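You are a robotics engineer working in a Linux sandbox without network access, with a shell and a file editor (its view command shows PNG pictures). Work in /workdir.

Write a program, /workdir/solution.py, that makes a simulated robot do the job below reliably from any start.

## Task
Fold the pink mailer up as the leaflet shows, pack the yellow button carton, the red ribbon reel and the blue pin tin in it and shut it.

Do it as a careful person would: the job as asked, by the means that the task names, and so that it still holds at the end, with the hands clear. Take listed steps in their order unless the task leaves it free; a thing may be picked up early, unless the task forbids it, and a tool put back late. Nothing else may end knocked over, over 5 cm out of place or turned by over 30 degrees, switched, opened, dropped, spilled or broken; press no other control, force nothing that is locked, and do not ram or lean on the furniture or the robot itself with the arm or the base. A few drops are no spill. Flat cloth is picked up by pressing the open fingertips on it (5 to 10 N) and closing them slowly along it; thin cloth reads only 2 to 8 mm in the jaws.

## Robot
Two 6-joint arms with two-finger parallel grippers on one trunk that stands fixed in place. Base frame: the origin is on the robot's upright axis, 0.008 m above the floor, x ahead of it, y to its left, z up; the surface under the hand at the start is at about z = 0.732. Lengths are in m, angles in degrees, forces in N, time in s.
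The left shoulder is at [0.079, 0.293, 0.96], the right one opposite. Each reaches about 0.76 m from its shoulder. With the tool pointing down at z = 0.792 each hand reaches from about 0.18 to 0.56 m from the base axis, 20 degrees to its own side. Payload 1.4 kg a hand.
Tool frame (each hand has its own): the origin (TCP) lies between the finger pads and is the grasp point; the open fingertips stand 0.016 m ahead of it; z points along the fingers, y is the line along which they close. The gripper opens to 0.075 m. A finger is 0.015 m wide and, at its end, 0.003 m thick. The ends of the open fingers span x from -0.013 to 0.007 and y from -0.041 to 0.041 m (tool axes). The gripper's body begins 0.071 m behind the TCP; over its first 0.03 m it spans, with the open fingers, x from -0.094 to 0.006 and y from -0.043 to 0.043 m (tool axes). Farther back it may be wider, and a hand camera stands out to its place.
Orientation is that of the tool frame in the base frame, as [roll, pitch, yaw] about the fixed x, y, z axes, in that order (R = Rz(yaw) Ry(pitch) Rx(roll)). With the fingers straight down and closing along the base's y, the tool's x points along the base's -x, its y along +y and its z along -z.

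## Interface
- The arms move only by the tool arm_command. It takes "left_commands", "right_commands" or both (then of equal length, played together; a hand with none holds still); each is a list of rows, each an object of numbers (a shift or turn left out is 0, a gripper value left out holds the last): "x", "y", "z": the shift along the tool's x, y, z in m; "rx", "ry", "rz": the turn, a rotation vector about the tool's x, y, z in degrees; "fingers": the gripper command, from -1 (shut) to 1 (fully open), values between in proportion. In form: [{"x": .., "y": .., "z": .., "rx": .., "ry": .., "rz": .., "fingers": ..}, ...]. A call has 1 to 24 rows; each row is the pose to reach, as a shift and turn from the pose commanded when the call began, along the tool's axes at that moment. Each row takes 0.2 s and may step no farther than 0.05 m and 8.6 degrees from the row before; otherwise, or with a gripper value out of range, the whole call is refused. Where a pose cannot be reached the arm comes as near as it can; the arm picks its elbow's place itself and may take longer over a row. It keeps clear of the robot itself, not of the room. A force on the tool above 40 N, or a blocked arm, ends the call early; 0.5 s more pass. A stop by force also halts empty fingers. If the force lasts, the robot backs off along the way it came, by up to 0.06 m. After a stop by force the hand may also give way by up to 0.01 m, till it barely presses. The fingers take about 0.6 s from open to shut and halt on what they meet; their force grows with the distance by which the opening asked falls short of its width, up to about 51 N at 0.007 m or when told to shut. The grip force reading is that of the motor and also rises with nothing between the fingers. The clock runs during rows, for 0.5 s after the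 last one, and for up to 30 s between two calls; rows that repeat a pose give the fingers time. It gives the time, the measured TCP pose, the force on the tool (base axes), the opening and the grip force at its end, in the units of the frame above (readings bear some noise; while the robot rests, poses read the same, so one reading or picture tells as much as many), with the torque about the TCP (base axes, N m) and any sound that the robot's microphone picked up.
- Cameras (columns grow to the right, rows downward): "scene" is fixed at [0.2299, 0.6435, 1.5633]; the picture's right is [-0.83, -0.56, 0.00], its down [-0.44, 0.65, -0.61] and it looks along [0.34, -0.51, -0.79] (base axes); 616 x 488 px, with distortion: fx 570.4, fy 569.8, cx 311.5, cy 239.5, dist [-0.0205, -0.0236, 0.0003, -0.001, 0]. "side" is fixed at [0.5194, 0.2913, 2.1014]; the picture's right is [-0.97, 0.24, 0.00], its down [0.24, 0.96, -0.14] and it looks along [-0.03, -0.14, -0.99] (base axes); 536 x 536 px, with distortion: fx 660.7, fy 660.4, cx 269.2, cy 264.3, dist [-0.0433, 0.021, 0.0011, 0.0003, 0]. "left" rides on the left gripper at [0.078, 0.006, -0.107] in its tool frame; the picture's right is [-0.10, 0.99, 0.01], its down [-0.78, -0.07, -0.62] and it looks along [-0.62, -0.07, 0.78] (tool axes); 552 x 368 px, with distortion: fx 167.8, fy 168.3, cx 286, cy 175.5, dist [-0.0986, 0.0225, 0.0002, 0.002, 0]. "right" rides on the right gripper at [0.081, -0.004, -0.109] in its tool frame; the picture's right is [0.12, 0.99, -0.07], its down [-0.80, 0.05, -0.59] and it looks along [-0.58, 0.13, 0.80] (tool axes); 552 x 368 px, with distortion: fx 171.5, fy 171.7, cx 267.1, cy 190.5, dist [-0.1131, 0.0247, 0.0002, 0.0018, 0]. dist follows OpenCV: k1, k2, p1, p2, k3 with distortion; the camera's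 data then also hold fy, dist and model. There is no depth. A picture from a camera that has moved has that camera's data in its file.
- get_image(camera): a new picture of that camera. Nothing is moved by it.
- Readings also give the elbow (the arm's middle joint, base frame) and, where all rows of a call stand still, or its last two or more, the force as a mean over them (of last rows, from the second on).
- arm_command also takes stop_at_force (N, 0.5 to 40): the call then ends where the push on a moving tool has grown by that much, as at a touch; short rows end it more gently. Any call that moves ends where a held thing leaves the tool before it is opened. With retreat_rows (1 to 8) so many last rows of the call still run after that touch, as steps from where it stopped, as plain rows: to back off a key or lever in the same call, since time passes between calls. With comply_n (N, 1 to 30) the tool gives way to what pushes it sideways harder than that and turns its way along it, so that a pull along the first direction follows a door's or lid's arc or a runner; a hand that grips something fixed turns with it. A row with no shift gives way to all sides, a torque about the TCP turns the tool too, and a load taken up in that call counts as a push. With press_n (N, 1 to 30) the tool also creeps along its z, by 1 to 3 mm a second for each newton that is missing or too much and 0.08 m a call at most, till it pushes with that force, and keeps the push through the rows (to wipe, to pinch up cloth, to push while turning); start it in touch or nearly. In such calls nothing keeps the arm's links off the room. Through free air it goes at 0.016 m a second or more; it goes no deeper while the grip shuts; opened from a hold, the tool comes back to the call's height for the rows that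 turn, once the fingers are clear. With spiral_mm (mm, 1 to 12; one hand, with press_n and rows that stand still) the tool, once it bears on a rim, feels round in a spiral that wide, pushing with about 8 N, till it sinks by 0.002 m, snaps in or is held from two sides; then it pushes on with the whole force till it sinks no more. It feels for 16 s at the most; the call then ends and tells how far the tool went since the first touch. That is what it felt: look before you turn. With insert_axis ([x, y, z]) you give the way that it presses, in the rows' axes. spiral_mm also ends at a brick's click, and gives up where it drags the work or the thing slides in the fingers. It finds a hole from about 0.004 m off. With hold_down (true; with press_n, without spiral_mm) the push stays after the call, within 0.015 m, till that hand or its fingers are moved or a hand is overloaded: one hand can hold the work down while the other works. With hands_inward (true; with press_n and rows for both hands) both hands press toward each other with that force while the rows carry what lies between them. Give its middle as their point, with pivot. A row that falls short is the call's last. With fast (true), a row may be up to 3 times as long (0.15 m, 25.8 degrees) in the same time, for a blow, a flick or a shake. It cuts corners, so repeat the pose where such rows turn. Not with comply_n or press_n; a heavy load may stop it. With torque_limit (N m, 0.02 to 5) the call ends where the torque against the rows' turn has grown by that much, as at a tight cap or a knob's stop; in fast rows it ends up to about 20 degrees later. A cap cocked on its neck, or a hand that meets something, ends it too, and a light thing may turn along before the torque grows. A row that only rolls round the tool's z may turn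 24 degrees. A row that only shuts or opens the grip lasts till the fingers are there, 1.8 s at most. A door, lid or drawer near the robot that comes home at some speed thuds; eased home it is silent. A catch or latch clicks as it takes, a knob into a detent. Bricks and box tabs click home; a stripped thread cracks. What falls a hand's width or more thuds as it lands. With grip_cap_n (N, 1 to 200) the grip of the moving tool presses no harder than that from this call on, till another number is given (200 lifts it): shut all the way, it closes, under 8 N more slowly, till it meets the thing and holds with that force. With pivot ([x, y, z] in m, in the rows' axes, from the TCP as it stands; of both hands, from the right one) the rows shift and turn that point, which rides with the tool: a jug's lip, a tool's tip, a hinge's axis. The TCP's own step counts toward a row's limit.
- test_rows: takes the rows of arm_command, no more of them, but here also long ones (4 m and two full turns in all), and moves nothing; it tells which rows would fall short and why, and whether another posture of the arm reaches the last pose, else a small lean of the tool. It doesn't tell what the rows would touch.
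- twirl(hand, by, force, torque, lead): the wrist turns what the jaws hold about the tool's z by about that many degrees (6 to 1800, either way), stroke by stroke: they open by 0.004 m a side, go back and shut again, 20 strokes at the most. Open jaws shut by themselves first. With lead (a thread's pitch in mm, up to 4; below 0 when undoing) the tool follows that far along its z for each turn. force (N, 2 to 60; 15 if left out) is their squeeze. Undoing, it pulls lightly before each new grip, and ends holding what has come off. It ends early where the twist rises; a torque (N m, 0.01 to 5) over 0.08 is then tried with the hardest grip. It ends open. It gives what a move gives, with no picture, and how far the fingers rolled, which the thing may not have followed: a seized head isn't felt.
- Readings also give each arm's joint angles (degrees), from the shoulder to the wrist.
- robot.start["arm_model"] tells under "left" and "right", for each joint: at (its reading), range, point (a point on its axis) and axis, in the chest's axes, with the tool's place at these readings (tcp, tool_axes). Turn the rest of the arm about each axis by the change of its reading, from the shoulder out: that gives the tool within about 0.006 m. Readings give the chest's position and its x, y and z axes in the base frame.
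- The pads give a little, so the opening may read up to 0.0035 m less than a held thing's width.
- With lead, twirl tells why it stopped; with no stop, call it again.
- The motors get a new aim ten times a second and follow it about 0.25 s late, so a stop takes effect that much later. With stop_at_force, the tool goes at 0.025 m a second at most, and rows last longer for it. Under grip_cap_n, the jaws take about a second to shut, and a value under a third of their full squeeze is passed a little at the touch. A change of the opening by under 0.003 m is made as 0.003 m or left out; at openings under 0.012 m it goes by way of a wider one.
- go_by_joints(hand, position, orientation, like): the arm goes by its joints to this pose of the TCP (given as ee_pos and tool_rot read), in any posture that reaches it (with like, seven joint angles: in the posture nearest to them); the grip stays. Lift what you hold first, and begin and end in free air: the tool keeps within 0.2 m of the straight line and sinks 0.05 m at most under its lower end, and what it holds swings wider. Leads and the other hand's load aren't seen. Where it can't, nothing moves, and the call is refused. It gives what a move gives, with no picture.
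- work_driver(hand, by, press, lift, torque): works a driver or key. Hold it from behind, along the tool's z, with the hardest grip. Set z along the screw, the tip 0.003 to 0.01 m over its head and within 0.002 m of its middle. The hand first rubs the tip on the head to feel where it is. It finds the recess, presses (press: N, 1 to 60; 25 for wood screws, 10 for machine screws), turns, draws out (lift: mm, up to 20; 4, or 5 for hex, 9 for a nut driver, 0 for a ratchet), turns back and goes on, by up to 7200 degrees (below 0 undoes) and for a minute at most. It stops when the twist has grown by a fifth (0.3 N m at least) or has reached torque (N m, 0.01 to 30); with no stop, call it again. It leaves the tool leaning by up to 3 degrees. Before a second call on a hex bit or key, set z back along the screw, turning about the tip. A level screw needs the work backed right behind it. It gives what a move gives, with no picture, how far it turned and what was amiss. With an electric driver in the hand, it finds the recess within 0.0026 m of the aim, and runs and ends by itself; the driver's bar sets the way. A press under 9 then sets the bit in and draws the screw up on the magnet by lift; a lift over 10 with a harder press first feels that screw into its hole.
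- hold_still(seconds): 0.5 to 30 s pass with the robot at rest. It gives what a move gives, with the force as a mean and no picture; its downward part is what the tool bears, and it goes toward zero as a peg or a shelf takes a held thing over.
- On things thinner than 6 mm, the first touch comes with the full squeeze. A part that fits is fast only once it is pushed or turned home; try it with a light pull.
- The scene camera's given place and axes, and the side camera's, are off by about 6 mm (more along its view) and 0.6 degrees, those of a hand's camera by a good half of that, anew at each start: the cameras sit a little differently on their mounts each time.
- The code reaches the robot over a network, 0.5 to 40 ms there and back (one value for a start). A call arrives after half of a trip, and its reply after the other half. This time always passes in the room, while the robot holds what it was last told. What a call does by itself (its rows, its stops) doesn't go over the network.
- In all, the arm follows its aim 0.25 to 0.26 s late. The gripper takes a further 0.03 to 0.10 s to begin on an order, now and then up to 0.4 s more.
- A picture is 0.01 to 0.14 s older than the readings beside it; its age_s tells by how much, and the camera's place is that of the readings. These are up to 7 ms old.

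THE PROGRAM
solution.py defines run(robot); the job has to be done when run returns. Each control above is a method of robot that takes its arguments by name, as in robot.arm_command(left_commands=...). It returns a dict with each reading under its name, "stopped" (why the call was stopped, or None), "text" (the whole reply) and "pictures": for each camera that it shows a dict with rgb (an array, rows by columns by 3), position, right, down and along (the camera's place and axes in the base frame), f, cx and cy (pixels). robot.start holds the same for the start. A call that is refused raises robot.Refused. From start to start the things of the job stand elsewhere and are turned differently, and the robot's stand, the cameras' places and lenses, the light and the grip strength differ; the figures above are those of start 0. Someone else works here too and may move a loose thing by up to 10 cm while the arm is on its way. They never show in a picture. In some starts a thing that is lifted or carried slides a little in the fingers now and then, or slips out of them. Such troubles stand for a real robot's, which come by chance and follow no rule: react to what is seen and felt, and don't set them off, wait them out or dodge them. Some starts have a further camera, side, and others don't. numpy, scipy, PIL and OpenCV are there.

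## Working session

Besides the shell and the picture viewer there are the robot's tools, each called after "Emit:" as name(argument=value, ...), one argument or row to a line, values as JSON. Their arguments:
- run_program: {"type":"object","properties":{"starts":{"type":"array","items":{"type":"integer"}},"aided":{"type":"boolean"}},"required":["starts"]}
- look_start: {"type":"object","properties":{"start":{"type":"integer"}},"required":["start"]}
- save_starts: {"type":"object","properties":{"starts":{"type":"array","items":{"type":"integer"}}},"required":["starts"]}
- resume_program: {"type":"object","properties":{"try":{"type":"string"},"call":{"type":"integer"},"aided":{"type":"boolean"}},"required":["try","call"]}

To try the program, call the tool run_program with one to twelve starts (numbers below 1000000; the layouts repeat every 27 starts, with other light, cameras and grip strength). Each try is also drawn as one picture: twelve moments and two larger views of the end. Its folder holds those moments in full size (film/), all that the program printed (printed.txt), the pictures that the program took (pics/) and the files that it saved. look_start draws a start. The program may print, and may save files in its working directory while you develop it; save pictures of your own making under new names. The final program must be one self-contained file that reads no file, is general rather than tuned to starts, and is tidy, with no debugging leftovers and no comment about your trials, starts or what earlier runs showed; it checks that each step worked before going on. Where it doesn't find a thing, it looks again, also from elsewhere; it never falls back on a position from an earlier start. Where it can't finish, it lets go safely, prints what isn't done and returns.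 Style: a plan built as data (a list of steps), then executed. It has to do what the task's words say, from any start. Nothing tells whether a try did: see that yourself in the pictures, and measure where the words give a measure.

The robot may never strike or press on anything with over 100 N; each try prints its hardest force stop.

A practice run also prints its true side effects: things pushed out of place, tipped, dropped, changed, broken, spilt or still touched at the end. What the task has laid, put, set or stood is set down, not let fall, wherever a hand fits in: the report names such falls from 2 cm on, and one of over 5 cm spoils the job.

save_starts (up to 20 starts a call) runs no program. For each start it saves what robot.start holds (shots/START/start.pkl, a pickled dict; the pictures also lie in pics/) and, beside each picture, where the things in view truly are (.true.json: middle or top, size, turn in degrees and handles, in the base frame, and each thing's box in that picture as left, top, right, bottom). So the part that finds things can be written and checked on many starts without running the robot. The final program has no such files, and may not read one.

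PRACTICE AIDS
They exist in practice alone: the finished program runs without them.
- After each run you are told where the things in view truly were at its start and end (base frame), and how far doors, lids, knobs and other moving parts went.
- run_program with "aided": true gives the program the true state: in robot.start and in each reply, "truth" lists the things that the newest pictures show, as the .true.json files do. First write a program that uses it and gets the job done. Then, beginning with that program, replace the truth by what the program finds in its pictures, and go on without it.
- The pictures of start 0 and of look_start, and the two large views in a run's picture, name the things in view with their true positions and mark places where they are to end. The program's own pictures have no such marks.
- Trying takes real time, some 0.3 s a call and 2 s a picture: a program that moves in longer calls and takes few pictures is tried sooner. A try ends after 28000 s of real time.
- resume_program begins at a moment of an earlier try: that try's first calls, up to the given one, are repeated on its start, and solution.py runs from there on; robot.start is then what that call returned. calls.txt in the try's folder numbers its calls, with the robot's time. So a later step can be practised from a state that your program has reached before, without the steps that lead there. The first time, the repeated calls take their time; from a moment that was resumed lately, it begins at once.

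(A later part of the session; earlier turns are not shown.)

```bash
cd /workdir && cat src/g_survey.py src/h_walls.py
```

```text
from f_job import *


# ---------------------------------------------------------------- getting to know the place

FIRST_GUESS = Mailer(np.array([400., 130., 740.]), 0)

# Poses like those of the work, from which a hand's camera sights the blank: u, v, w, yaw, pitch, lean.
SIGHTS = [(0, 130, 190, 0, 0, 0), (-10, 90, 110, 0, 25, 0), (0, 140, 95, 0, 20, 38),
          (-50, 120, 100, 55, 10, 30), (60, 110, 100, 60, -5, 30), (20, 80, 130, 70, 25, 50),
          (90, 40, 150, 0, 25, 40), (30, 20, 100, 0, 0, 35), (-30, 20, 130, -90, -15, 25),
          (-50, 40, 100, -90, 0, 8), (60, 90, 100, -90, 5, 0), (50, 100, 110, -70, 45, 0),
          (40, 60, 170, -90, 50, 50), (0, 0, 120, -90, 10, 55), (-60, 30, 95, -90, 20, 35),
          (-20, 150, 130, -45, 10, 10)]
FAR_SIGHTS = {'left': [],
              'right': [(150, 260, 120, -30, 35, 0), (60, 330, 100, 50, 20, 0), (0, 300, 130, 0, 10, 0)]}


def find_blank(job):
    """Finds the flat blank. From here on it is the measure of the room, and of the colours."""
    views = [job.view(name, (4, 10) if name in HANDS else (.6, 8)) for name in job.poses]
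    guess = scan_place(FIRST_GUESS, views, 180, 66)
    mailer, quality, _ = fit(guess, views, np.r_[30, 30, 10, np.zeros(16)], (40, 30, 20, 12, 8, 4, 2))
    if quality < .5:
        job.frame = FIRST_GUESS
        raise Trouble('the blank is not in sight')
    job.mailer = job.frame = mailer
    points = mailer.place(BLANK.panel_at(BLANK.inside), BLANK.inside)
    for name, view in zip(job.poses, views):
        colour, plain = view.colours(points)
        if plain.sum() > 15:
            job.casts[name] = .7 * (np.median(colour[plain], axis=0) - (.25, .08, 0)) * (1, 1, 0)


def sight(job, name, slack):
    """A view with its camera's pose taken from the blank, and how firm that is; None if in doubt."""
    view = job.view(name, slack)
    _, quality, firm = fit(job.mailer, [view], np.zeros(19), (40, 28, 18, 10, 6, 4, 2, 2))
    return view, firm if quality > .6 else None


def calibrate(job):
    """Learns where the hands and all cameras truly are, and where the table is free."""
    find_blank(job)
    blank, views = job.mailer, []
    job.frame = Mailer(np.clip(blank.origin, (370, 60, 0), (410, 120, np.inf)), 0)
    for hand in reversed(job.hands.values()):
        hand.swing(PARK.but((0, 50, 60)))
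    for side, hand in job.hands.items():
        sights, poses = [], SIGHTS + FAR_SIGHTS[side]
        for pose in poses:
            hand.swing(Way(pose[:3], leaning(*pose[3:]), 75))
            view, firm = sight(job, side, (4, 20))
            if firm is not None:
                doubt = np.linalg.inv(firm + .01 * np.eye(6)) + np.diag(np.repeat([.18, .7], 3) ** 2)
                weights = np.linalg.cholesky(np.linalg.inv(doubt)).T
                sights.append((hand.readings, hand.running, view.axes, view.eye, weights))
                views.append(view)
                hand.calibrate(sights)
        if len(sights) < len(poses) / 2 or hand.calibrate(sights) > 2:
            raise Trouble(f'what the {side} camera saw does not agree')
        hand.swing(PARK.but((0, 50, 60)))
    for name in job.poses.keys() - HANDS:
        view, firm = sight(job, name, (.8, 12))
        job.poses[name] = view.axes, view.eye
        if firm is None:
            del job.poses[name]
    job.table, job.frame = Table(blank, views), blank
    job.check(4)


class Table:
    """A map of the table: where it is free, and where things stand on it."""
    CELL, CORNER, SIZE = 6, np.array([100, -450]), (130, 190)

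    def __init__(self, blank, views):
        cells = np.indices(self.SIZE).reshape(2, -1).T * self.CELL + self.CORNER
        points = np.c_[cells, np.full(len(cells), blank.origin[2])]
        under = BLANK.panel_at((points - blank.origin) @ rot(Z, blank.yaw)) < 255
        free = 0
        for view in views:
            colour, plain = view.colours(points)
            beside = plain & self.grown(under, 4).ravel() & ~under
            if beside.any():
                bare = norm((colour - np.median(colour[beside], axis=0))[:, :2], axis=1) < .15
                free = free + plain * (bare - .3)
        free = self.grown(under, 1) | (free.reshape(self.SIZE) > .5)
        _, parts = cv2.connectedComponents(np.uint8(~self.grown(~free, 1)))
        self.free = self.grown(parts == self.at(parts, blank.origin), 1)
        hull = cv2.convexHull(cv2.findNonZero(np.uint8(self.free)))
        self.top = cv2.fillConvexPoly(np.zeros(self.SIZE, np.uint8), hull, 1) > 0
        self.taken = ~self.free & (np.cumsum(self.top, axis=0) > 2)

    def grown(self, cells, count):
        return cv2.dilate(np.uint8(cells).reshape(self.SIZE), np.ones((3, 3)), iterations=count) > 0

    def at(self, cells, points):
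        index = np.clip((points[..., :2] - self.CORNER) / self.CELL + .5, 0, np.subtract(self.SIZE, 1))
        return cells[tuple(np.moveaxis(index.astype(int), -1, 0))]

    def best_spot(self, mailer, wish, margin):
        """Where the mailer can go, on the table and clear of all else, nearest to a wished x, y, yaw."""
        shape = replace(mailer, origin=0 * Z, yaw=0).balls()[:, :3]
        base, near = shape[(abs(shape) < (125, 95, 3)).all(1)], self.grown(self.taken, margin // self.CELL)

        def cost(spot):
            x, y, yaw = spot
            origin = np.array([x, y, mailer.origin[2]])
            halfway = shape @ rot(Z, (yaw + mailer.yaw) / 2).T + (origin + mailer.origin) / 2
            return (norm(np.subtract(spot, wish) / (12, 25, 3)) ** 2
                    + 3 * self.at(near, shape @ rot(Z, yaw).T + origin).sum()
                    + 2 * self.at(self.taken, halfway).sum()
                    + (~self.at(self.top, base @ rot(Z, yaw).T + origin + 10 * X)).sum())

        x, y, yaw = min(product(range(370, 471, 10), range(0, 271, 10), range(-20, 31, 5)), key=cost)
        return replace(mailer, origin=np.array([x, y, mailer.origin[2]]), yaw=yaw)


def reaching(hand, place):
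    """Shut fingertips at a place in the mailer's frame, leaning as that distance asks."""
    tip = hand.job.frame.origin + hand.frame @ place
    x, y, _ = tip - hand.pivots[0]
    pitch = interp(np.hypot(x, y), (180, 380, 670), (-18, 10, 44))
    return hand.from_room(tip, rot(Z, np.degrees(np.arctan2(y, x))) @ leaning(0, pitch, 0))


def slide_blank(job):
    """Slides the blank to the best spot with a fingertip on each side flap."""
    blank, spot, hands = job.mailer, job.table.best_spot(job.mailer, (382, 100, 5), 12), job.hands.values()

    def apart(a, b):
        return norm(a.origin - b.origin) + 2.4 * abs(a.yaw - b.yaw)

    def both(height, push=0):
        job.play({hand: hand.track([reaching(hand, (0, 135, height)).but(force=-push * Z)]) for hand in hands})

    if apart(blank, spot) < 25:
        return
    for hand in hands:
        hand.swing(reaching(hand, (0, 135, 35)))
    job.check()
    both(0)
    both(0, 7)
    ways = {hand: [] for hand in hands}
    for share in np.linspace(0, 1, int(apart(blank, spot) / 20) + 2):
        job.frame = Mailer(blank.origin + share * (spot.origin - blank.origin),
                           blank.yaw + share * (spot.yaw - blank.yaw))
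        for hand in hands:
            ways[hand].append(hand.in_room(reaching(hand, (0, 135, 0))))
    for hand in hands:
        path = [hand.from_room(*pose) for pose in ways[hand]]
        ways[hand] = [b.but(force=2.8 * unit(b.place - a.place) - 7 * Z) for a, b in zip(path, path[1:])]
    job.play({hand: hand.track(ways[hand], speed=35) for hand in hands})
    both(0)
    both(40)
    job.mailer = spot
    job.look()
    if apart(job.mailer, spot) > 25:
        return 'the blank did not slide all the way'
from g_survey import *


# ---------------------------------------------------------------- holding the mailer

ON_BASE = Way((30, 15, 1), leaning(0, 0, 35))
ON_FLAP = Way((0, 128, 1), leaning(0, 10, 38))
ON_BACK = Way((100, 50, 1), leaning(-90, 10, 38))
CLAMP = Way((-59, 35, 24), leaning(-90, 0, 43))


def hold(hand, way):
    """Holds the mailer down with the fingertips, or by its front wall; with None, lets go of it."""
    if hand.holding is way:
        return
    if hand.holding:
        hand.let_go()
        hand.job.look()
    if way in (ON_BASE, ON_FLAP, ON_BACK):
        hand.swing(way.back(70))
        hand.job.check()
        hand.go(way.back(15), speed=120)
        hand.press(way, 20)
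    elif way:
        around = way.but((-6, 0, 0), gap=50)
        hand.swing(around.back(95))
        hand.job.check()
        hand.go(around, speed=80)
        hand.go(way.but(gap=12), way, grip=25)
        if not 1 < hand.width < 8:
            raise Trouble('the front wall is not between the fingers')
        hand.press(way, 12)
        hand.job.expect({'front': 90})
    if way:
        hand.holding = way
        hand.job.look()


# ---------------------------------------------------------------- front wall, back wall and ears

SETTING_TIME = 5    # a crease takes its set while it is held overfolded


def lift_front(hand):
    """One finger stands inside the front crease while the other hooks the flat wall's edge up."""
    def at(height, tilt=-4.5, gap=75, push=0, twist=0):
        axes = rot(Y, tilt) @ leaning(-90, 0, 8)
        return one_finger(np.array([-52, 50, height]), axes, gap, -X, -push * Z, twist * Y)

    hand.swing(at(48))
    hand.job.check()
    hand.go(at(22))
    hand.creep(at(1))
    hand.running = 0 * hand.running
    hand.go(*(at(0, push=24 * share, twist=-.45 * share) for share in (.2, .55, 1)), keep=True)
    hand.go(at(0, gap=66, push=24, twist=-.45).but(gap=54), keep=True, grip=15)
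    hand.go(*(at(1 + tilt / 25, tilt, 66 - tilt / 15, 24 - tilt / 8, .3).but(gap=54)
              for tilt in (8, 18, 28, 38)), keep=True, speed=200, spin=50)
    if hand.width > 56:
        hand.job.wait(2)
    hand.go(at(2, 22, 62, 10).but(gap=54), at(2, 22, 75, 3), at(25, 22), at(60, 0), speed=60)
    hand.job.expect({'front': 0})
    hand.job.look({'front': range(0, 40, 2)})


def fold_front(hand):
    """Gets a finger under the front wall's lifted edge and sweeps the wall well past upright."""
    def at(u, w, gap=50, force=0 * Z):
        return one_finger(np.array([u, 25, w]), leaning(-90, 20, 30), gap, X, force)

    def on_wall(radius, angle, inward=0, push=0, deep=0):
        u, _, w = -59 * X + rot(Y, angle) @ (-radius, 0, -1) + deep * np.array([.34, 0, -.94])
        return at(u, w, 40, rot(Y, angle) @ (inward, 0, push))

    hand.swing(at(-130, 50))
    hand.go(at(-130, 20), at(-128, 4))
    hand.follow([on_wall(62, angle, 2, 2.5, 13) for angle in range(22, 71, 12)]
                + [on_wall(48, angle, 0, 4) for angle in range(85, 131, 15)])
    hand.follow([on_wall(48, 142, 0, 5)], within=2.5)
    hand.job.wait(SETTING_TIME)
    hand.go(*(on_wall(48, angle) for angle in (130, 110, 90)), at(-75, 46), at(-80, 90), speed=70)
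    hand.park()
    hand.job.expect({'front': 82})
    hand.job.look({'front': range(0, 110, 5)})


def lift_back(hand):
    """Pins the back wall while the other hand raises the base, so that the crease takes a set."""
    def raised(angle, pull=0):
        return CLAMP.turned(angle / 4 * Y, -59 * X).but(118 * (X - rot(Y, angle) @ X), force=pull * rot(Y, angle) @ Z)

    clamp = hand.other
    clamp.go(CLAMP, raised(hand.job.mailer.folds['back']), grip=45)
    hold(hand, ON_BACK)
    clamp.go(*(raised(angle, 1.5) for angle in range(10, 71, 10)), speed=70)
    hand.job.wait(SETTING_TIME)
    clamp.go(*(raised(angle) for angle in (58, 47, 36)), speed=70)
    hand.let_go()
    clamp.go(*(raised(angle) for angle in (22, 10)))
    clamp.press(CLAMP, 12)
    hand.job.expect({'back': 33, 'lid': 0})
    hand.job.look({'back': range(0, 60, 2)})


def behind_lid(angle, radius, v=58, push=0, above=0):
    """A fingertip behind the back wall or the lid, while these stand at the given angle."""
    place = 59 * X + rot(Y, -angle) @ (radius, v, above + interp(angle, (20, 90), (-25, -3)))
    return Way(place, leaning(0, interp(angle, (20, 100), (25, 0)), 42), 0, push * rot(Y, -angle) @ Z)


def fold_back(hand):
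    """Raises the back wall by the lid, and overfolds it from near its crease."""
    hand.job.look({'back': range(12, 90, 2)})
    now = hand.job.mailer.folds['back'] - 3
    hand.swing(behind_lid(now, 196, 105, above=70))
    hand.go(behind_lid(now, 196, 105), behind_lid(now, 196),
            *(behind_lid(angle, 206 - angle / 3, push=1.2) for angle in range(30, 91, 10) if angle > now),
            speed=80)
    hand.go(behind_lid(102, 165, 58, 1.5), behind_lid(115, 120, 58, 2), behind_lid(122, 80, 50, 3), speed=60)
    hand.follow([behind_lid(128, 52, 30, 4), behind_lid(141, 50, 30, 5)], within=2.5)
    hand.job.wait(SETTING_TIME)
    hand.go(behind_lid(128, 55, 30), behind_lid(118, 90, 50), behind_lid(108, 150), behind_lid(95, 175),
            behind_lid(76, 175), behind_lid(70, 190, 190), speed=80)
    hand.park()
    hand.job.expect({'back': 81, 'lid': 0})
    hand.job.look({'back': range(10, 100, 2)})


def fold_ear(hand, wall):
    """Sweeps an ear inward round its upright crease."""
    rear = 1 if wall == 'back' else -1

    def at(angle, push=0):
        swung = rot(Z, rear * angle)
        place = (61 * rear, 90, interp(angle, (0, 90), (14, 18))) + swung @ (3.5 * rear, 42, 0)
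        pitch = interp(angle, (0, 70, 150), (-8, 4, 22) if wall == 'back' else (12, 4, -6))
        return Way(place, leaning(interp(angle, (0, 120), (55, 70)), pitch, 30), 0, -push * rear * swung @ X)

    beside = at(0).but(20 * rear * X)
    hand.swing(Way((0, 175, 60), leaning(55, 10, 30)))
    hand.go(beside.but((-30 * rear, 36, 25)), beside.but((0, 30, 5)), beside, speed=90)
    hand.follow([at(angle, 1.1) for angle in range(0, 101, 20)], limit=9)
    hand.follow([at(angle, 1) for angle in (120, 138, 150)], limit=9, within=3)
    hand.job.wait(SETTING_TIME)
    hand.go(*(at(angle) for angle in (135, 115, 95, 80)), at(80).but((-5, 60, 40)), speed=70)
    hand.park()
    hand.job.expect({f'{hand.side} {wall} ear': 88})
    hand.job.look({wall: range(60, 93, 3)}, {f'{hand.side} {wall} ear': range(0, 111, 6)})


# ---------------------------------------------------------------- the side walls

def straighten_back(hand):
    """The ears have pushed the back wall outward; a push on the lid sets it upright again."""
    now = hand.job.mailer.folds['back'] - 5
    hand.swing(behind_lid(now, 195, 170))
    hand.go(behind_lid(now, 195), behind_lid(85, 195, push=.5), behind_lid(98, 195, push=.5),
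            behind_lid(98, 195, push=.5), behind_lid(74, 195), behind_lid(74, 195, 170), speed=90)
    hand.park()
    hand.job.look({'back': range(60, 97, 2)})


def under_flap(outer, bend, push=0):
    """A finger behind the inner wall, with the outer wall raised and the inner one bent so far."""
    def toward(angle):
        return rot(X, angle) @ Y

    inner = outer + bend
    ridge = (-12, 93.3, 0) + 63.1 * toward(outer) + 6.6 * toward(outer + bend / 2)
    axes = leaning(0, 24, interp(inner, (60, 130, 200, 250), (40, 25, 15, 0)))
    at_edge = ridge + 60 * toward(inner) + 22 * axes[:, 2] * (0, 1, 1) - 9 * toward(140)
    on_face = ridge + 40 * toward(inner) - interp(inner, (150, 220), (4.5, 1.5)) * toward(inner + 90)
    place = np.maximum(at_edge + ramp(inner, 50, 80) * (on_face - at_edge), (-99, 0, 3))
    gap = interp(inner, (110, 170), (0, 72)) if inner < 190 else 95 - place[1] + interp(inner, (190, 230), (14, 0))
    return one_finger(place, axes, gap, Y, push * toward(inner + 90))


def raise_flat_side(hand):
    """The other hand tips the mailer sideways, so that a finger gets under the flap."""
    low = under_flap(10, 8)
    hand.swing(low.but((0, 30, 50)))
    hand.other.go(CLAMP.turned(-8 * X, 100 * Y), speed=30, spin=10)
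    hand.go(low.but((0, 28, 8)), low)
    hand.other.go(CLAMP, speed=30, spin=10)
    hand.other.press(CLAMP, 12)
    stages = (16, 16), (24, 24), (35, 30), (50, 34), (65, 36), (80, 40), (90, 48), (90, 65), (90, 80), (90, 95)
    hand.follow([under_flap(*stage, 1.5) for stage in stages], grip=45)


def raise_curled_side(hand, now):
    """A flap that has been rolled and has sprung back is raised by its outer wall."""
    def at(angle, push=0):
        lean, gap = (interp(angle, (50, 90), span) for span in ((42, 17), (72, 52)))
        place = (-12, 93.3, 0) + rot(X, angle) @ (0, 55, -3)
        return one_finger(place, leaning(0, 24, lean), gap, -Y, push * rot(X, angle) @ Z)

    hand.swing(at(now - 14).but((0, 30, 55)))
    hand.go(at(now - 14).but((0, 20, 5)), at(now - 14))
    hand.follow([at(angle, 2) for angle in np.linspace(now, 90, 5)], grip=45)


def roll_side(hand):
    """Raises a side wall, rolls its inner half over the ears and works the tabs into their slots."""
    job, (outer, top, inner) = hand.job, (f'{hand.side} {part}' for part in ('outer', 'top', 'inner'))

    def pinch(lean=0, twist=0, push=0, gap=0):
        return Way((-9, 89.4 - .27 * lean, 32), leaning(0, 24, lean), gap, -push * Z, twist * X)

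    if job.mailer.folds[outer] < 20:
        raise_flat_side(hand)
    else:
        raise_curled_side(hand, job.mailer.folds[outer])
    job.clicks = 0
    hand.follow([under_flap(90, bend, 1.5) for bend in (110, 125, 140, 152)])
    hand.go(pinch(), pinch(), pinch(), grip=35)
    for rock in 8, 12, 15:
        if hand.width > 11.5:
            hand.go(pinch(rock, -rock / 10), pinch(rock, -rock / 10))
            hand.go(pinch())
        for lean in range(0, 25, 3):
            hand.go(pinch(-lean, interp(lean, (0, 4, 24), (.6, 1.2, 2.4)), 12), spin=10)
            if job.clicks > 1:
                break
        hand.go(pinch(-lean / 2, .7, 8), pinch(0, 0, 4), pinch())
        if job.clicks > 1:
            break
    hand.go(pinch(gap=30), pinch(gap=30).but(60 * Z), speed=80)
    hand.park()
    job.expect({outer: 90, top: 80, inner: 100})
    job.look({outer: (0, 25, 50, 90), top: (0, 50, 80), inner: (0, 55, 100)})


def lock_side(hand):
    """Presses on a side wall's ridge, so that its tabs are right home."""
    ridge = Way((-12, 87, 67), leaning(0, 22, 0), 3)
    hand.swing(ridge.but(18 * Z))
    hand.creep(ridge)
    for push in (10, 16, 22):
        hand.go(ridge.but(-2 * Z, force=-push * Z), keep=True)
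    hand.go(ridge.but(force=-15 * Z), ridge, ridge.but(40 * Z))
    hand.park()
    hand.job.look()
```

```bash
cd /workdir && cat src/i_packing.py src/j_lid.py src/z_plan.py src/hooks.py
```

```text
from h_walls import *


# ---------------------------------------------------------------- the things to pack

THICKNESS, BOARD = 16, 9
LOOK_IN = Way((-15, -45, 110), leaning(-90, 8, 0))


@dataclass(eq=False)
class Thing:
    """tint: how much a colour is its own. berth: u, v, and the hand's pitch and lean there."""
    name: str
    size: tuple
    tint: callable
    berth: tuple

    @property
    def round(self):
        return self.size[0] == self.size[1]


THINGS = [
    Thing('yellow button carton', (75, 49), lambda red, blue: ramp(-blue - 2 * abs(red - .03), .08, .35),
          (2, 52, 34, -10)),
    Thing('red ribbon reel', (46, 46), lambda red, blue: ramp(red + np.minimum(blue, 0), .35, .6),
          (22, -50, 39, 10)),
    Thing('blue pin tin', (46, 46), lambda red, blue: ramp(np.minimum(2.5 * blue, blue - red), .08, .35),
          (-13, -4, 26, 0))]


@dataclass
class Sighting:
    """How well a thing's outline fits, and where in the room its top is."""
    thing: Thing
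    score: float
    top: np.ndarray
    yaw: float

    def balls(self):
        ring = np.array([rot(Z, angle) @ X for angle in range(0, 360, 15)])
        if not self.thing.round:
            ring /= 1.2 * abs(ring).max(1)[:, None]
        ring = ring * (*np.divide(self.thing.size, 2) - 4, 0) @ rot(Z, self.yaw).T
        return np.c_[self.top - 7 * Z + np.r_[ring, ring[::3] / 2], np.full(32, 8)]


def match(mailer, thing, views, middle, cell, count, scales, yaws):
    """Where the thing's outline fits its colour best, on a grid round the middle."""
    def grid(count):
        return cell * np.moveaxis(np.mgrid[-count:count + 1, -count:count + 1, :1][..., 0], 0, -1)

    points, total, weight = (middle + grid(count)).reshape(-1, 3), 0, .03
    for view in views:
        colour, plain = view.colours(points)
        plain &= mailer.first_hit(view.eye, points, 1) < 0
        sharp = plain * (view.picture['f'] / norm(points - view.eye, axis=1)) ** 2
        total, weight = total + sharp * thing.tint(colour[:, 0], colour[:, 1]), weight + sharp
    chart = cv2.morphologyEx((total / weight).reshape(2 * count + 1, -1), cv2.MORPH_CLOSE,
                             cv2.getStructuringElement(cv2.MORPH_ELLIPSE, (12 // cell | 1,) * 2))
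    found = []
    for size, yaw in product(np.outer(scales, thing.size), [0] if thing.round else yaws):
        near = (grid(54 // cell) @ rot(Z, yaw))[..., :2]
        beyond = norm(near, axis=-1) - size[0] / 2 if thing.round else (abs(near) - size / 2).max(-1)
        inside = ramp(beyond, cell / 2, -cell / 2)
        rim, around = inside * (beyond > -10), (1 - inside) * (beyond < 7)
        scores = cv2.filter2D(chart, -1, rim / rim.sum() - around / around.sum(), borderType=cv2.BORDER_CONSTANT)
        found.append(Sighting(thing, scores.max(), points[scores.argmax()], yaw))
    return max(found, key=lambda sighting: sighting.score)


def spot(job, thing, views):
    """Finds a thing on the table, on the board or in the mailer; None if it is not to be seen."""
    found = []
    for height in job.mailer.origin[2] + THICKNESS + np.array([0, BOARD - HALF_CARD]):
        rough = match(job.mailer, thing, views, (470, -70, height), 4, 89, [1], range(0, 180, 15))
        found.append(match(job.mailer, thing, views, rough.top, 1, 60, (.9, .97, 1.04, 1.11),
                           rough.yaw + np.arange(-12, 13, 3)))
    low, high = found
    on_board = job.table.at(job.table.taken, high.top) or high.score > low.score + .03
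    best = high if on_board and not job.mailer.holds(low.top) else low
    return best if best.score > .33 else None


def take_stock(job):
    views = job.look()
    return {thing: seen for thing in THINGS if (seen := spot(job, thing, views))}


def seek(hand, thing):
    """Looks for the things, from elsewhere too till this one is seen."""
    for lookout in None, PARK.but((60, 90, 0), gap=75), LOOK_IN, PARK.but((-20, 160, 20)):
        if lookout:
            hand.swing(lookout)
        if thing in (stock := take_stock(hand.job)):
            return stock
    raise Trouble(f'the {thing.name} is not in sight')


def gripping(bottom, heading, pitch, lean, gap):
    """Jaws on both sides of a thing, with the fingers' lowest corner just above what it lies on."""
    axes = rot(Z, heading) @ leaning(0, pitch, lean)
    corner = max(-7 * axes[2, 0], 13 * axes[2, 0]) + 15 * abs(axes[2, 1])
    return Way(bottom + 3 * axes[:, 2] * (1, 1, 0) + (2 + corner) * Z, axes, gap)


def plan_grasp(hand, stock, thing):
    """The best grip that the arm can reach without touching anything else."""
    job, seen = hand.job, stock[thing]
    bottom = (seen.top - THICKNESS * Z - job.frame.origin) @ hand.frame
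    balls = np.vstack([TRUNK + (0, 0, 0, 15), job.mailer.balls()]
                      + [other.balls() for other in stock.values() if other is not seen])
    along = (hand.sign * (seen.yaw - job.frame.yaw)) % 180
    headings, leans = (range(-120, 61, 15), [0]) if thing.round else ((along, along - 180), (0, -8, 8))

    def cost(option):
        heading, pitch, lean = option
        angles, miss = hand.posture(gripping(bottom, *option, 72))
        room = clearance(hand.rods(angles, 72), balls)
        if miss > 1 or room < 0:
            return np.inf
        return (abs(pitch - thing.berth[2] + 2) + 2 * abs(lean) + 4 * max(0, 8 - room)
                + abs(angles[5]) / 10 + 40 * miss)

    options = list(product(headings, range(-10, 47, 8), leans))
    costs = list(map(cost, options))
    best = options[np.argmin(costs)]
    return gripping(bottom, *best, 72) if min(costs) < np.inf else None


def nudge(hand, seen, berth):
    """Drags and turns a thing that cannot be gripped where it lies, with the fingertips on its top."""
    top = (seen.top - hand.job.frame.origin) @ hand.frame
    if hand.job.mailer.holds(seen.top):
        start, by = Way(top, rot(Z, -90) @ leaning(0, 25, .2 * top[0]), 16), 0
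        shift = (berth - top) * (1, 1, 0)
    else:
        x, y, _ = outward = seen.top - hand.pivots[0]
        askew = (np.degrees(np.arctan2(y, x)) - seen.yaw + 90) % 180 - 90
        by = 0 if seen.thing.round else hand.sign * np.clip(askew, -36, 36)
        start = reaching(hand, top).but(gap=30).turned(-by / 2 * Z, top)
        shift = unit(outward * (1, 1, 0)) @ hand.frame * np.clip(420 - np.hypot(x, y), -12, 12)
    end = start.turned(by * Z, top).but(shift)
    hand.swing(start.but(70 * Z))
    hand.press(start, 5)
    hand.go(end.but(force=-5 * Z), speed=25, spin=20)
    hand.go(end, end.but(90 * Z))


def pack(hand, thing):
    """Takes a thing from wherever it lies and sets it down on its berth in the mailer."""
    job, (u, v, pitch, lean) = hand.job, thing.berth
    berth = np.array([u, v, 0])

    def settled():
        return norm(((stock[thing].top - job.frame.origin) @ hand.frame - berth)[:2]) < 11

    def carry(*ways):
        hand.go(*ways, speed=90, spin=45)
        if hand.width < width - 12:
            raise Trouble(f'the {thing.name} has slipped out of the fingers')

    stock = seek(hand, thing)
    for _ in range(4):
        if settled():
            hand.park()
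            return None
        grasp = plan_grasp(hand, stock, thing)
        if not grasp:
            nudge(hand, stock[thing], berth)
            return f'the {thing.name} had to be moved first'
        if norm(hand.here().place - grasp.place - 85 * Z) < 20:
            break
        hand.swing(grasp.but(85 * Z))
        stock = seek(hand, thing)
    hand.go(grasp.but(85 * Z), grasp.but(24 * Z), speed=90, spin=50)
    hand.creep(grasp)
    hand.go(grasp.but(gap=0), grasp.but(gap=0), keep=True, grip=9)
    width = hand.width
    if not 33 < width < 62:
        raise Trouble(f'the {thing.name} is not between the fingers')
    down = gripping(np.clip(berth, width / 2 - 75, 75 - width / 2), 0, pitch, lean, 0)
    carry(grasp.but(85 * Z, gap=0))
    carry(Way((-20, grasp.place[1], 100), down.axes), down.but((-10, 0, 85)))
    job.look()
    carry(down.but((-10, 0, 85)), down.but(42 * Z))
    hand.creep(down.but(19 * Z))
    free = down.but(gap=width + 9)
    hand.go(down, down, free, free, keep=True, speed=30)
    hand.go(free.but(30 * Z), free.but((-10, 0, 95), gap=20), speed=80, grip=45)
    hand.swing(LOOK_IN)
    stock = seek(hand, thing)
    hand.park()
    return None if settled() else f'the {thing.name} is not where it belongs'


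def shift_box(hand):
    """Moves the box by its front wall to where both hands can get at its lid."""
    job, clamp = hand.job, hand.other
    job.mailer = job.frame = job.table.best_spot(job.mailer, (385, 20, 0), 54)
    clamp.go(CLAMP.but(Z), speed=40, spin=15)
    job.look()
from i_packing import *


# ---------------------------------------------------------------- the lid

HINGE = np.array([59, 5, 63.2])
POST = Way((-14, 30, 150), leaning(-90, 15, 34))
STOP = Way((-66, 8, 30), rot(Z, 15) @ leaning(-90, 12, 58))


def along(angle):
    """The direction of a panel that has come so far from upright toward the front."""
    return rot(Y, -angle) @ Z


def fold_wing(hand):
    """Sweeps a wing of the upright lid inward, well past square."""
    def at(angle, push=0):
        swung = rot(Z, angle)
        place = (interp(angle, (0, 12, 40, 90, 150), (61, 51, 51, 60, 67)), 82, 112) + swung @ (3.5, 36, 0)
        axes = leaning(interp(angle, (0, 120), (55, 70)), interp(angle, (0, 70, 150), (-15, 10, 35)), 52)
        return Way(place, axes, 0, -push * swung @ X)

    hand.swing(at(0).but((20, 45, 20)))
    hand.go(at(0).but(20 * X), speed=90)
    hand.follow([at(0)] + [at(angle, 2.8) for angle in (12, 26, 40, 55, 70, 85, 100)])
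    hand.follow([at(angle, 2.5) for angle in (115, 130, 142, 154)], within=4)
    hand.job.wait(SETTING_TIME)
    hand.go(*(at(angle) for angle in (135, 115, 95, 80)), at(80).but((0, 60, 10)), speed=70)
    hand.park()
    hand.job.expect({f'{hand.side} wing': 88})
    hand.job.look({f'{hand.side} wing': range(0, 111, 6)})


def bend_tuck(hand):
    """Takes the tuck flap by its faces and rolls it toward the front."""
    def at(lid, tuck, gap=0, twist=0):
        place = HINGE + 51 * Y + 114.6 * along(lid - 1) + 23 * along(lid + tuck - 1)
        return Way(place, leaning(-90, lid + tuck, 56), gap, torque=-twist * Y)

    now = hand.job.mailer.folds['lid'], hand.job.mailer.folds['tuck']
    hand.swing(at(*now, 40).back(75))
    hand.go(at(*now, 40), speed=80)
    hand.go(at(*now, 12), at(*now), grip=35)
    if not 1 < hand.width < 8:
        raise Trouble('the tuck flap is not between the fingers')
    hand.go(*(at(*stage, twist=.2) for stage in np.linspace(now, (-26, 106), 6)[1:]), spin=45)
    hand.job.wait(2 * SETTING_TIME)
    hand.go(at(-14, 86), at(-3, 68), at(-3, 68, 24), at(-3, 68, 24).back(75), speed=80, spin=50)
    hand.park()
    hand.job.expect({'lid': -4, 'tuck': 59})
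    hand.job.look({'lid': range(-16, 9, 4), 'tuck': range(0, 91, 10)})


def straddle(lid, tuck, on_tuck=0, on_lid=0, gap=None):
    """One finger outside the tuck flap, the other on the lid's back."""
    pitch, inward = max(-8, lid - 32), along(lid + 90)
    reach = 114.6 * along(lid) + 40 * along(lid + tuck) - HALF_CARD * along(lid + tuck + 90)
    gap = gap or (reach @ inward + HALF_CARD) / (along(pitch + 90) @ inward)
    return one_finger(HINGE + reach, leaning(-90, pitch, 45), gap, X, on_tuck * along(lid + tuck + 90) + on_lid * inward)


def fold_tuck(hand):
    """Bends the tuck flap on against the other hand's fingers, then pinches it flat to the lid."""
    job, post = hand.job, hand.other
    lid, tuck = job.mailer.folds['lid'], job.mailer.folds['tuck']
    over, flat = straddle(lid, tuck, gap=65), Way(HINGE + 75 * along(5) + 4 * along(95), leaning(-90, 2, 45))
    post.swing(POST.but((-40, 90, 20)))
    hand.swing(over.but((0, 90, 35)))
    job.check()
    post.go(POST.but(-30 * X), POST, speed=90)
    hand.go(over.but(30 * Z), over.but(8 * Z), speed=80)
    stages = (4, tuck + 4, 1), (7, 75, 2.5), (6, 86, 3.5), (6, 96, 4)
    hand.follow([straddle(*stage, gap=65) for stage in stages], grip=25)
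    post.go(POST.but(-30 * X), POST.but((-30, 130, 0)), speed=120)
    for tuck, push in (110, 0), (125, 1), (140, 2), (155, 3):
        hand.go(straddle(6, tuck, 3, push))
    hand.go(flat.but(gap=13), flat)
    job.wait(SETTING_TIME)
    hand.go(flat.but(-8 * X, gap=50), flat.but((-15, 0, 20), gap=70), flat.but((-15, 0, 70), gap=70))
    post.park()
    hand.park()
    job.expect({'lid': 0, 'tuck': 102})
    job.look({'lid': range(-8, 13, 4), 'tuck': range(50, 121, 10)})


def shut_lid(hand):
    """Brings the lid down with the tuck flap held in, and presses it home."""
    def on_lid(lid, pitch, gap, push, radius=84):
        place = HINGE + radius * along(lid) - HALF_CARD * along(lid + 90)
        return one_finger(place, leaning(-90, pitch, 45), gap, -X, push * along(lid + 90))

    job, stop = hand.job, hand.other
    lid = job.mailer.folds['lid']
    over = straddle(lid, 90, gap=66).but(30 * along(lid / 2))
    stop.swing(STOP.but((-20, 130, 70)))
    hand.swing(over.but((0, 90, 30)))
    job.check()
    stop.go(STOP.but((-15, 50, 10)), STOP, speed=90)
    job.frame = replace(job.frame, origin=job.frame.origin - 6 * hand.frame @ X)
    hand.go(over.but(20 * Z), over, straddle(lid, 98, gap=56), speed=80, grip=25)
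    hand.follow([straddle(angle, interp(angle, (10, 40, 60, 70), (104, 114, 114, 112)), 1, 2.5)
                 for angle in range(10, 71, 10) if angle > lid])
    hand.go(on_lid(73, 22, 50, 3), on_lid(75, 8, 58, 3), on_lid(78, 5, 72, 3), keep=True)
    for stage in (84, 3, 72, 4, 90), (91, 3, 72, 6, 95), (91, 3, 72, 12, 95):
        hand.go(on_lid(*stage))
    job.wait(2 * SETTING_TIME)
    hand.go(*(on_lid(angle, 3, 72, 0, 95) for angle in (90, 80, 60, 40)), on_lid(40, 3, 72, 0, 95).but((0, 90, 40)))
    stop.go(STOP.but((-15, 50, 10)), STOP.but((-20, 130, 70)), speed=90)
    stop.park()
    hand.park()
    job.wait(SETTING_TIME)
    job.expect({'lid': 90, 'tuck': 95})
    job.look({'lid': range(0, 93, 3)})
from j_lid import *


# ---------------------------------------------------------------- the plan

@dataclass
class Step:
    """what: in words. hold: how the other hand holds the mailer. goal: fold -> its least angle."""
    what: str
    action: callable
    side: str = None
    details: tuple = ()
    hold: Way = None
    goal: dict = field(default_factory=dict)
    tries: int = 4


def side_steps(side):
    folded = {f'{side} outer': 80}
    return [Step(f'roll the {side} wall over', roll_side, side, hold=CLAMP, goal=folded),
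            Step(f'lock the {side} wall', lock_side, side, hold=CLAMP, goal=folded)]


PLAN = [
    Step('find the mailer', calibrate),
    Step('slide the blank within reach', slide_blank, tries=5),
    Step('lift the front wall off the table', lift_front, 'left', goal={'front': 10}, tries=14),
    Step('fold the front wall up', fold_front, 'right', hold=ON_BASE, goal={'front': 70}),
    Step('lift the back wall off the table', lift_back, 'right', hold=CLAMP, goal={'back': 15}),
    Step('fold the back wall up', fold_back, 'left', hold=ON_FLAP, goal={'back': 70}),
    *(Step(f'fold the {side} {wall} ear in', fold_ear, side, (wall,), ON_FLAP, {f'{side} {wall} ear': 72})
      for side in HANDS for wall in ('back', 'front')),
    Step('set the back wall upright', straighten_back, 'left', hold=CLAMP, goal={'back': 78}),
    *side_steps('left'),
    *side_steps('right'),
    Step('move the box between the arms', shift_box, 'right', hold=CLAMP),
    *(Step(f'pack the {thing.name}', pack, 'right', (thing,), tries=8) for thing in THINGS),
    *(Step(f'fold the {side} lid wing in', fold_wing, side, hold=CLAMP, goal={f'{side} wing': 76})
      for side in reversed(HANDS)),
    Step('bend the tuck flap', bend_tuck, 'left', hold=CLAMP, goal={'tuck': 45}),
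    Step('fold the tuck flap in', fold_tuck, 'right', goal={'tuck': 85}),
    Step('shut the lid', shut_lid, 'right', goal={'lid': 82}),
]


def attempt(job, step):
    if step.side:
        hand = job.hands[step.side]
        hold(hand, None)
        hold(hand.other, step.hold)
        if not step.hold:
            hand.other.park()
    amiss = step.action(hand if step.side else job, *step.details)
    for name, least in step.goal.items():
        if job.mailer.folds[name] < least:
            return f'the {name} crease stands at {job.mailer.folds[name]:.0f} degrees'
    return amiss


def clear_hands(job):
    for hand in sorted(job.hands.values(), key=lambda hand: hand.holding is not None):
        with suppress(Trouble):
            hand.let_go()


def carry_out(job, step):
    """Tries a step till it is seen to have worked. Gives what was amiss last, or None."""
    for _ in range(step.tries):
        try:
            amiss = attempt(job, step)
        except Trouble as trouble:
            amiss = str(trouble)
            clear_hands(job)
        if not amiss:
            return None
        print(f'{step.what}: {amiss}')
    return amiss


def run(robot):
    job = Job(robot)
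    for number, step in enumerate(PLAN):
        if carry_out(job, step):
            clear_hands(job)
            print('Not done:', '; '.join(left.what for left in PLAN[number:]))
            return
    print('The mailer is folded, packed and shut.')
"""development only: logging against the truth, saving, resuming"""
import pickle,glob,time,traceback,sys,copy
import z_plan as Zp
from z_plan import *
import f_job, e_hand
np.set_printoptions(precision=1,suppress=True,linewidth=220)
NAME={'front wall':'front','back wall':'back','tuck flap':'tuck'}
for w in HANDS: NAME.update({f'{w} outer wall':f'{w} outer',f'{w} wall top':f'{w} top',f'{w} inner wall':f'{w} inner',f'{w} lid wing':f'{w} wing'})
def short(k): p=k.split(); return k if len(p)==1 else p[0][0].upper()+(p[1][0]+p[2] if len(p)==3 else p[1])
f0=lambda v,n=0:','.join(f'{x:.{n}f}' for x in v)
class Spy:
    def __init__(s,robot):
        s.r=robot; s.start=robot.start; s.Refused=getattr(robot,'Refused',KeyError); s.n=s.k=0; s.T={}; s.ang={}; s.told={}; s.off=None; s.note(robot.start)
    def note(s,o):
        if 'clock' in o: s.last=o
        for t in o.get('truth',[]):
            n=t['name'].replace('pink mailer ',''); s.T[n]=t
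            if 'now' in t: s.ang[NAME.get(n,n)]=t['now']
    def __getattr__(s,k):
        if k.startswith('__'): raise AttributeError(k)
        def f(**kw):
            o=getattr(s.r,k)(**kw); s.n+=1; s.note(o)
            for p in o.get('pictures',{}).values(): p['n']=s.k; s.k+=1
            extra={k:v for k,v in o.items() if k not in s.start and 'allow a turn' not in k and 'mean force' not in k and k not in('stops so far','truth','taken')}
            if extra: log('EXTRA',extra)
            return o
        return f
SPY=None; JOB=None; OVERRIDE=False; SAVE=True
def log(*a): print(f"#{SPY.n} {SPY.last['clock']:.0f}s",*a,file=open('log.txt','a'))
def true_mailer():
    t=SPY.T['pink mailer']; m=Mailer(np.array(t['centre'])*1000,t['yaw']+90).folded(SPY.ang)
    if SPY.off: m=replace(m,origin=to_own(m.origin),yaw=m.yaw+SPY.off[1].yaw-SPY.off[0].yaw)
    return m
def to_own(p): a,b=SPY.off; return b.origin+rot(Z,b.yaw-a.yaw)@(p-a.origin)
def changes():
    new={k:v for k,v in SPY.ang.items() if abs(v-SPY.told.get(k,0))>(1 if 'top' in k else 2.5)}; SPY.told.update(new); return ' '.join(f'{short(k)}={v:.0f}' for k,v in sorted(new.items()))
_look,_play,_fit,_attempt=Job.look,Job.play,f_job.fit,Zp.attempt
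Q=[0]
def fit_(*a): r=_fit(*a); Q[0]=r[1]; return r
f_job.fit=fit_
def slim(v): return dict(picture={k:x for k,x in v.picture.items() if k!='rgb'},pose=v.pose,slack=v.slack,rods=v.rods,cast=v.cast)
def look(job,*scans,**kw):
    before=job.mailer; views=_look(job,*scans,**kw); m=job.mailer; t=None
    if SPY.T:
        if not SPY.off: SPY.off=(true_mailer(),before)
        t=true_mailer(); bad={k:t.folds[k] for k in m.folds if abs(m.folds[k]-t.folds[k])>6}; d=np.r_[(m.origin-t.origin)[:2],m.yaw-t.yaw]
        if bad or abs(d).max()>1.9 or Q[0]<.65: log(f'  look q{Q[0]:.2f}',f0(d,1),*[f'{short(k)} {m.folds[k]:.0f}/{v:.0f}' for k,v in bad.items()])
        if OVERRIDE and bad: job.mailer=job.frame=m.folded(bad)
    if SAVE: pickle.dump(dict(n=SPY.n,views=[slim(v) for v in views],before=before,after=m,true=t,scans=scans,loose=set(job.loose),T=SPY.T,off=SPY.off),open('looks.pkl','ab'))
    return views
def play(job,tracks,grip=None):
    try: _play(job,tracks,grip)
    finally:
        out=[]
        for h in tracks:
            tip,_,pv,sp=h.true(h.angles); give=np.hstack([cross(sp,tip-pv),50*sp])/1000/STIFFNESS[:,None]; eff=np.linalg.lstsq(give,h.load+h.goal-h.angles,rcond=.02)[0][:3]@h.frame
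            out.append(f"{h.side[0]} {f0((tip-job.frame.origin)@h.frame)} e{f0((tip-h.true(h.goal)[0])@h.frame)} f{f0(eff)} g{h.width:.0f}")
        fr=[f for f in traceback.extract_stack() if '/src/' in f.filename and f.filename.split('/')[-1][0] in 'ghij' and 'hooks' not in f.filename]
        c=''
        if SPY.off: t=true_mailer(); c='c'+f0(np.r_[(t.origin-job.frame.origin)@rot(Z,job.frame.yaw),t.yaw-job.frame.yaw])
        print(f"#{SPY.n}",f'{fr[-1].name}:{fr[-1].lineno}' if fr else '-',*out,c,changes(),file=open('moves.txt','a'))
def attempt(job,step):
    a0=dict(SPY.ang); r='?'
    try: r=_attempt(job,step); return r
    except Exception as e: r=repr(e)[:150]+str([f'{f.name}:{f.lineno}' for f in traceback.extract_tb(e.__traceback__) if 'hooks' not in f.filename][1:4]); raise
    finally:
        m=job.mailer
        log(f'[{PLAN.index(step) if step in PLAN else ""}]',step.action.__name__,step.side or '',*[d for d in step.details if isinstance(d,str)],'FAIL '+r if r else 'ok',f0(np.r_[m.origin[:2],m.yaw]) if m else '',*[f'{short(k)}={v:.0f}' for k,v in SPY.ang.items() if abs(v-a0.get(k,0))>2.5])
Job.look,Job.play,Zp.attempt=look,play,attempt
import g_survey
_gfit,_cal=g_survey.fit,Arm.calibrate
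def gfit(*a):
    r=_gfit(*a); v=a[1][-1]; print(f'fit q{r[1]:.2f}',f0(turn(v.axes@v.pose[0].T),1),f0(v.eye-v.pose[1]),file=open('cal.txt','a')); return r
def cal(s,sights): r=_cal(s,sights); print(f'  cal {r:.2f}',file=open('cal.txt','a')); return r
g_survey.fit,Arm.calibrate=gfit,cal
def save(job,i):
    r,job.robot=job.robot,None; pickle.dump(dict(job=job,i=i,clock=SPY.last['clock'],spy={k:getattr(SPY,k) for k in('n','T','ang','told','off')},holding={s:[k for k,v in vars(Zp).items() if v is h.holding][0] if h.holding else None for s,h in job.hands.items()}),open('states.pkl','ab')); job.robot=r
def pickles(f):
    f=open(f,'rb')
    while True:
        try: yield pickle.load(f)
        except EOFError: return
def begin(robot,run=None):
    global SPY,JOB
    SPY=Spy(robot)
    if robot.start['clock']<1: JOB=Job(SPY); return JOB,0
    q=np.array(robot.start['left_joint angles'])[JOINTS]
    d=min((d for f in glob.glob(f'/workdir/runs/{run}*/states.pkl') for d in pickles(f)),key=lambda d:abs(d['clock']-robot.start['clock'])+10*abs(d['job'].hands['left'].readings-q).sum())
    JOB=d['job']; JOB.robot=SPY; SPY.__dict__.update(d['spy']); SPY.note(robot.start); log('resumed',d['i'],d['clock'],f0(JOB.hands['left'].readings-q,1))
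    for s,k in d['holding'].items(): JOB.hands[s].holding=k and vars(Zp)[k]
    return JOB,d['i']
def main(robot,run=None,until=99,override=False,tries=None,plan=None):
    global OVERRIDE; OVERRIDE=override
    job,i=begin(robot,run); t=time.time()
    try:
        for i,step in list(enumerate(PLAN))[i:until] if plan is None else enumerate(plan,i):
            if tries: step.tries=min(step.tries,tries if step.tries<6 else 8)
            if Zp.carry_out(job,step): log('GAVE UP'); break
            save(job,i+1)
    except Exception: log('CRASH',traceback.format_exc()[-700:])
    log('end real %.0f cpu %.0f'%(time.time()-t,time.process_time())); return job
```

```bash
cd /workdir && ls runs | tail -8; grep -E "shut_lid|fold_tuck" runs/099_start7/moves.txt | cut -c1-150 | tail -62; tail -4 runs/099_start7/log.txt | cut -c1-250
```

```text
097_start7
098_start7
099_start7
100_start0
100_start12
100_start20
100_start24
100_start5
#701 fold_tuck:68 l -55,120,169 e-1,-0,-1 f-0,1,0 g0 c-2,0,0,0 
#702 fold_tuck:69 r 68,94,231 e0,-1,1 f0,0,-0 g64 c-2,0,0,0 
#707 fold_tuck:71 l -12,29,150 e2,-1,-0 f-0,0,1 g0 c-1,0,0,0 
#708 fold_tuck:72 r 65,5,202 e-2,-0,-1 f0,0,0 g64 c-1,0,0,0 
#709 fold_tuck:74 r 43,5,188 e-2,0,0 f0,0,-1 g64 c-1,0,0,0 lid=3 tuck=71
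#710 fold_tuck:74 r 35,6,178 e-3,1,-2 f1,-0,-3 g64 c-1,0,0,0 lid=7 tuck=80
#711 fold_tuck:74 r 36,8,168 e-3,3,-5 f1,-0,-3 g64 c-1,0,0,0 tuck=94
#712 fold_tuck:74 r 40,5,168 e1,-0,-4 f1,0,-2 g64 c-1,0,0,0 
#713 fold_tuck:74 r 40,6,160 e0,1,-6 f1,1,-1 g64 c-1,0,0,0 tuck=108
#714 fold_tuck:74 r 41,5,160 e1,0,-5 f1,1,-0 g64 c-1,0,0,0 
#715 fold_tuck:74 r 41,4,169 e2,-1,3 f1,1,-2 g64 c-1,0,0,0 lid=4 tuck=97
#716 fold_tuck:75 l -44,162,150 e0,2,0 f-0,-1,-0 g0 c-1,0,0,0 
#717 fold_tuck:77 r 32,7,161 e1,2,3 f1,-1,-4 g44 c-1,0,0,0 tuck=111
#718 fold_tuck:77 r 35,8,153 e1,3,3 f1,-1,-4 g34 c-1,0,0,0 tuck=128
#719 fold_tuck:77 r 41,6,146 e3,1,4 f0,-1,-3 g28 c0,2,0,0 tuck=142
#720 fold_tuck:77 r 45,5,145 e2,-0,7 f-0,-1,-3 g20 c0,3,0,0 tuck=152
#721 fold_tuck:78 r 47,3,144 e-1,-2,6 f1,-0,-2 g7 c-1,3,0,0 tuck=172
#723 fold_tuck:80 r 33,4,209 e-1,-1,2 f0,1,-0 g70 c-1,3,0,0 lid=0 tuck=102
#724 fold_tuck:81 l 3,191,131 e3,1,1 f-0,-0,0 g0 c-1,3,0,0 
#725 fold_tuck:82 r -2,191,130 e-2,1,-0 f0,0,-0 g4 c-1,3,0,0 
#730 shut_lid:96 l -87,139,100 e-1,1,0 f-0,-0,-0 g0 c-1,1,0,0 
#731 shut_lid:97 r 58,95,235 e-0,0,-2 f-0,1,0 g65 c-1,1,0,0 
#736 shut_lid:99 l -68,5,30 e-2,-3,0 f2,3,1 g0 c-0,1,0,0 
#737 shut_lid:101 r 48,7,169 e-4,2,-3 f0,-0,0 g56 c6,1,0,0 
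#738 shut_lid:102 r 18,5,158 e-5,-0,-0 f-1,0,-2 g44 c2,0,0,0 lid=12
#739 shut_lid:102 r 19,5,158 e-4,-0,-0 f-1,1,-2 g44 c2,0,0,0 
#740 shut_lid:102 r 16,4,151 e6,-1,6 f-1,-1,-3 g44 c2,0,0,0 tuck=112
#741 shut_lid:102 r 14,3,149 e5,-2,4 f-1,-1,-3 g44 c2,0,0,0 lid=14
#742 shut_lid:102 r 10,4,144 e1,-1,-0 f-1,0,-3 g44 c2,0,0,0 lid=19
#743 shut_lid:102 r 1,4,132 e2,-1,0 f-1,0,-3 g45 c2,-1,0,-1 lid=26 tuck=119
#744 shut_lid:102 r -12,4,118 e-1,-1,-1 f0,-0,-4 g45 c2,-1,0,-1 lid=39
#745 shut_lid:102 r -19,5,105 e0,-0,-1 f-0,-1,-3 g45 c2,-1,0,-1 lid=49
#746 shut_lid:102 r -27,5,89 e-2,-0,-3 f-2,5,-3 g45 c2,-1,0,-1 lid=60
#747 shut_lid:102 r -31,7,76 e-0,2,-1 f-2,2,-4 g45 c1,-2,0,-1 lid=70
#748 shut_lid:104 r -60,15,67 e-1,10,-12 f-1,0,-1 g72 c0,-4,0,-2 lid=87 tuck=101
#749 shut_lid:106 r -63,15,65 e4,10,-7 f-1,-0,-4 g72 c0,-4,0,-2 
#750 shut_lid:106 r -64,14,59 e8,9,-3 f-1,-2,-8 g72 c0,-4,0,-2 lid=92
#751 shut_lid:106 r -65,14,57 e7,9,-4 f-1,-1,-13 g72 c0,-4,0,-2 
#753 shut_lid:108 r -36,96,175 e1,1,0 f-1,-0,0 g72 c0,-4,0,-2 
#754 shut_lid:109 l -82,141,100 e4,3,0 f-1,-1,1 g0 c0,-4,0,-2 
#755 shut_lid:110 l 0,190,130 e0,-0,-0 f-0,-0,0 g0 c0,-4,0,-2 
#756 shut_lid:111 r -1,191,129 e-1,1,-1 f-0,0,1 g17 c0,-4,0,-2 
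#762 shut_lid:96 l -86,139,100 e0,1,0 f0,-0,-1 g0 c-1,-0,0,1 
#763 shut_lid:97 r -62,96,110 e-1,1,-1 f1,-1,-0 g65 c-1,-0,0,1 
#768 shut_lid:99 l -67,6,30 e-1,-2,0 f2,2,0 g0 c0,-0,0,1 
#769 shut_lid:101 r -38,4,58 e-1,-1,2 f1,-2,-1 g56 c10,2,0,-0 lid=79
#770 shut_lid:104 r -64,14,68 e-5,9,-11 f0,1,-1 g72 c10,2,0,-0 lid=87
#771 shut_lid:106 r -69,15,60 e-2,10,-12 f-1,1,-1 g73 c9,0,0,-0 lid=92
#772 shut_lid:106 r -69,12,59 e3,7,-3 f0,-1,-8 g72 c9,3,0,-0 
#773 shut_lid:106 r -70,14,56 e2,9,-5 f-0,0,-12 g72 c9,3,0,-0 
#775 shut_lid:108 r -36,94,175 e1,-1,0 f0,1,-0 g72 c9,3,0,-0 lid=67
#776 shut_lid:109 l -84,141,100 e2,3,0 f-0,-1,1 g0 c9,3,0,-0 
#777 shut_lid:110 l 1,190,131 e1,-0,1 f0,-0,-0 g0 c9,3,0,-0 
#778 shut_lid:111 r -2,192,127 e-2,2,-3 f-0,-0,1 g22 c9,3,0,-0 
#783 915s   look q0.75 0.4,-0.1,-0.1 lid 86/67 tuck 89/104
#783 915s [23] shut_lid right FAIL the lid crease stands at 67 degrees 422,63,-11 lid=67 tuck=104
#783 915s GAVE UP
#783 915s end real 897 cpu 63
```

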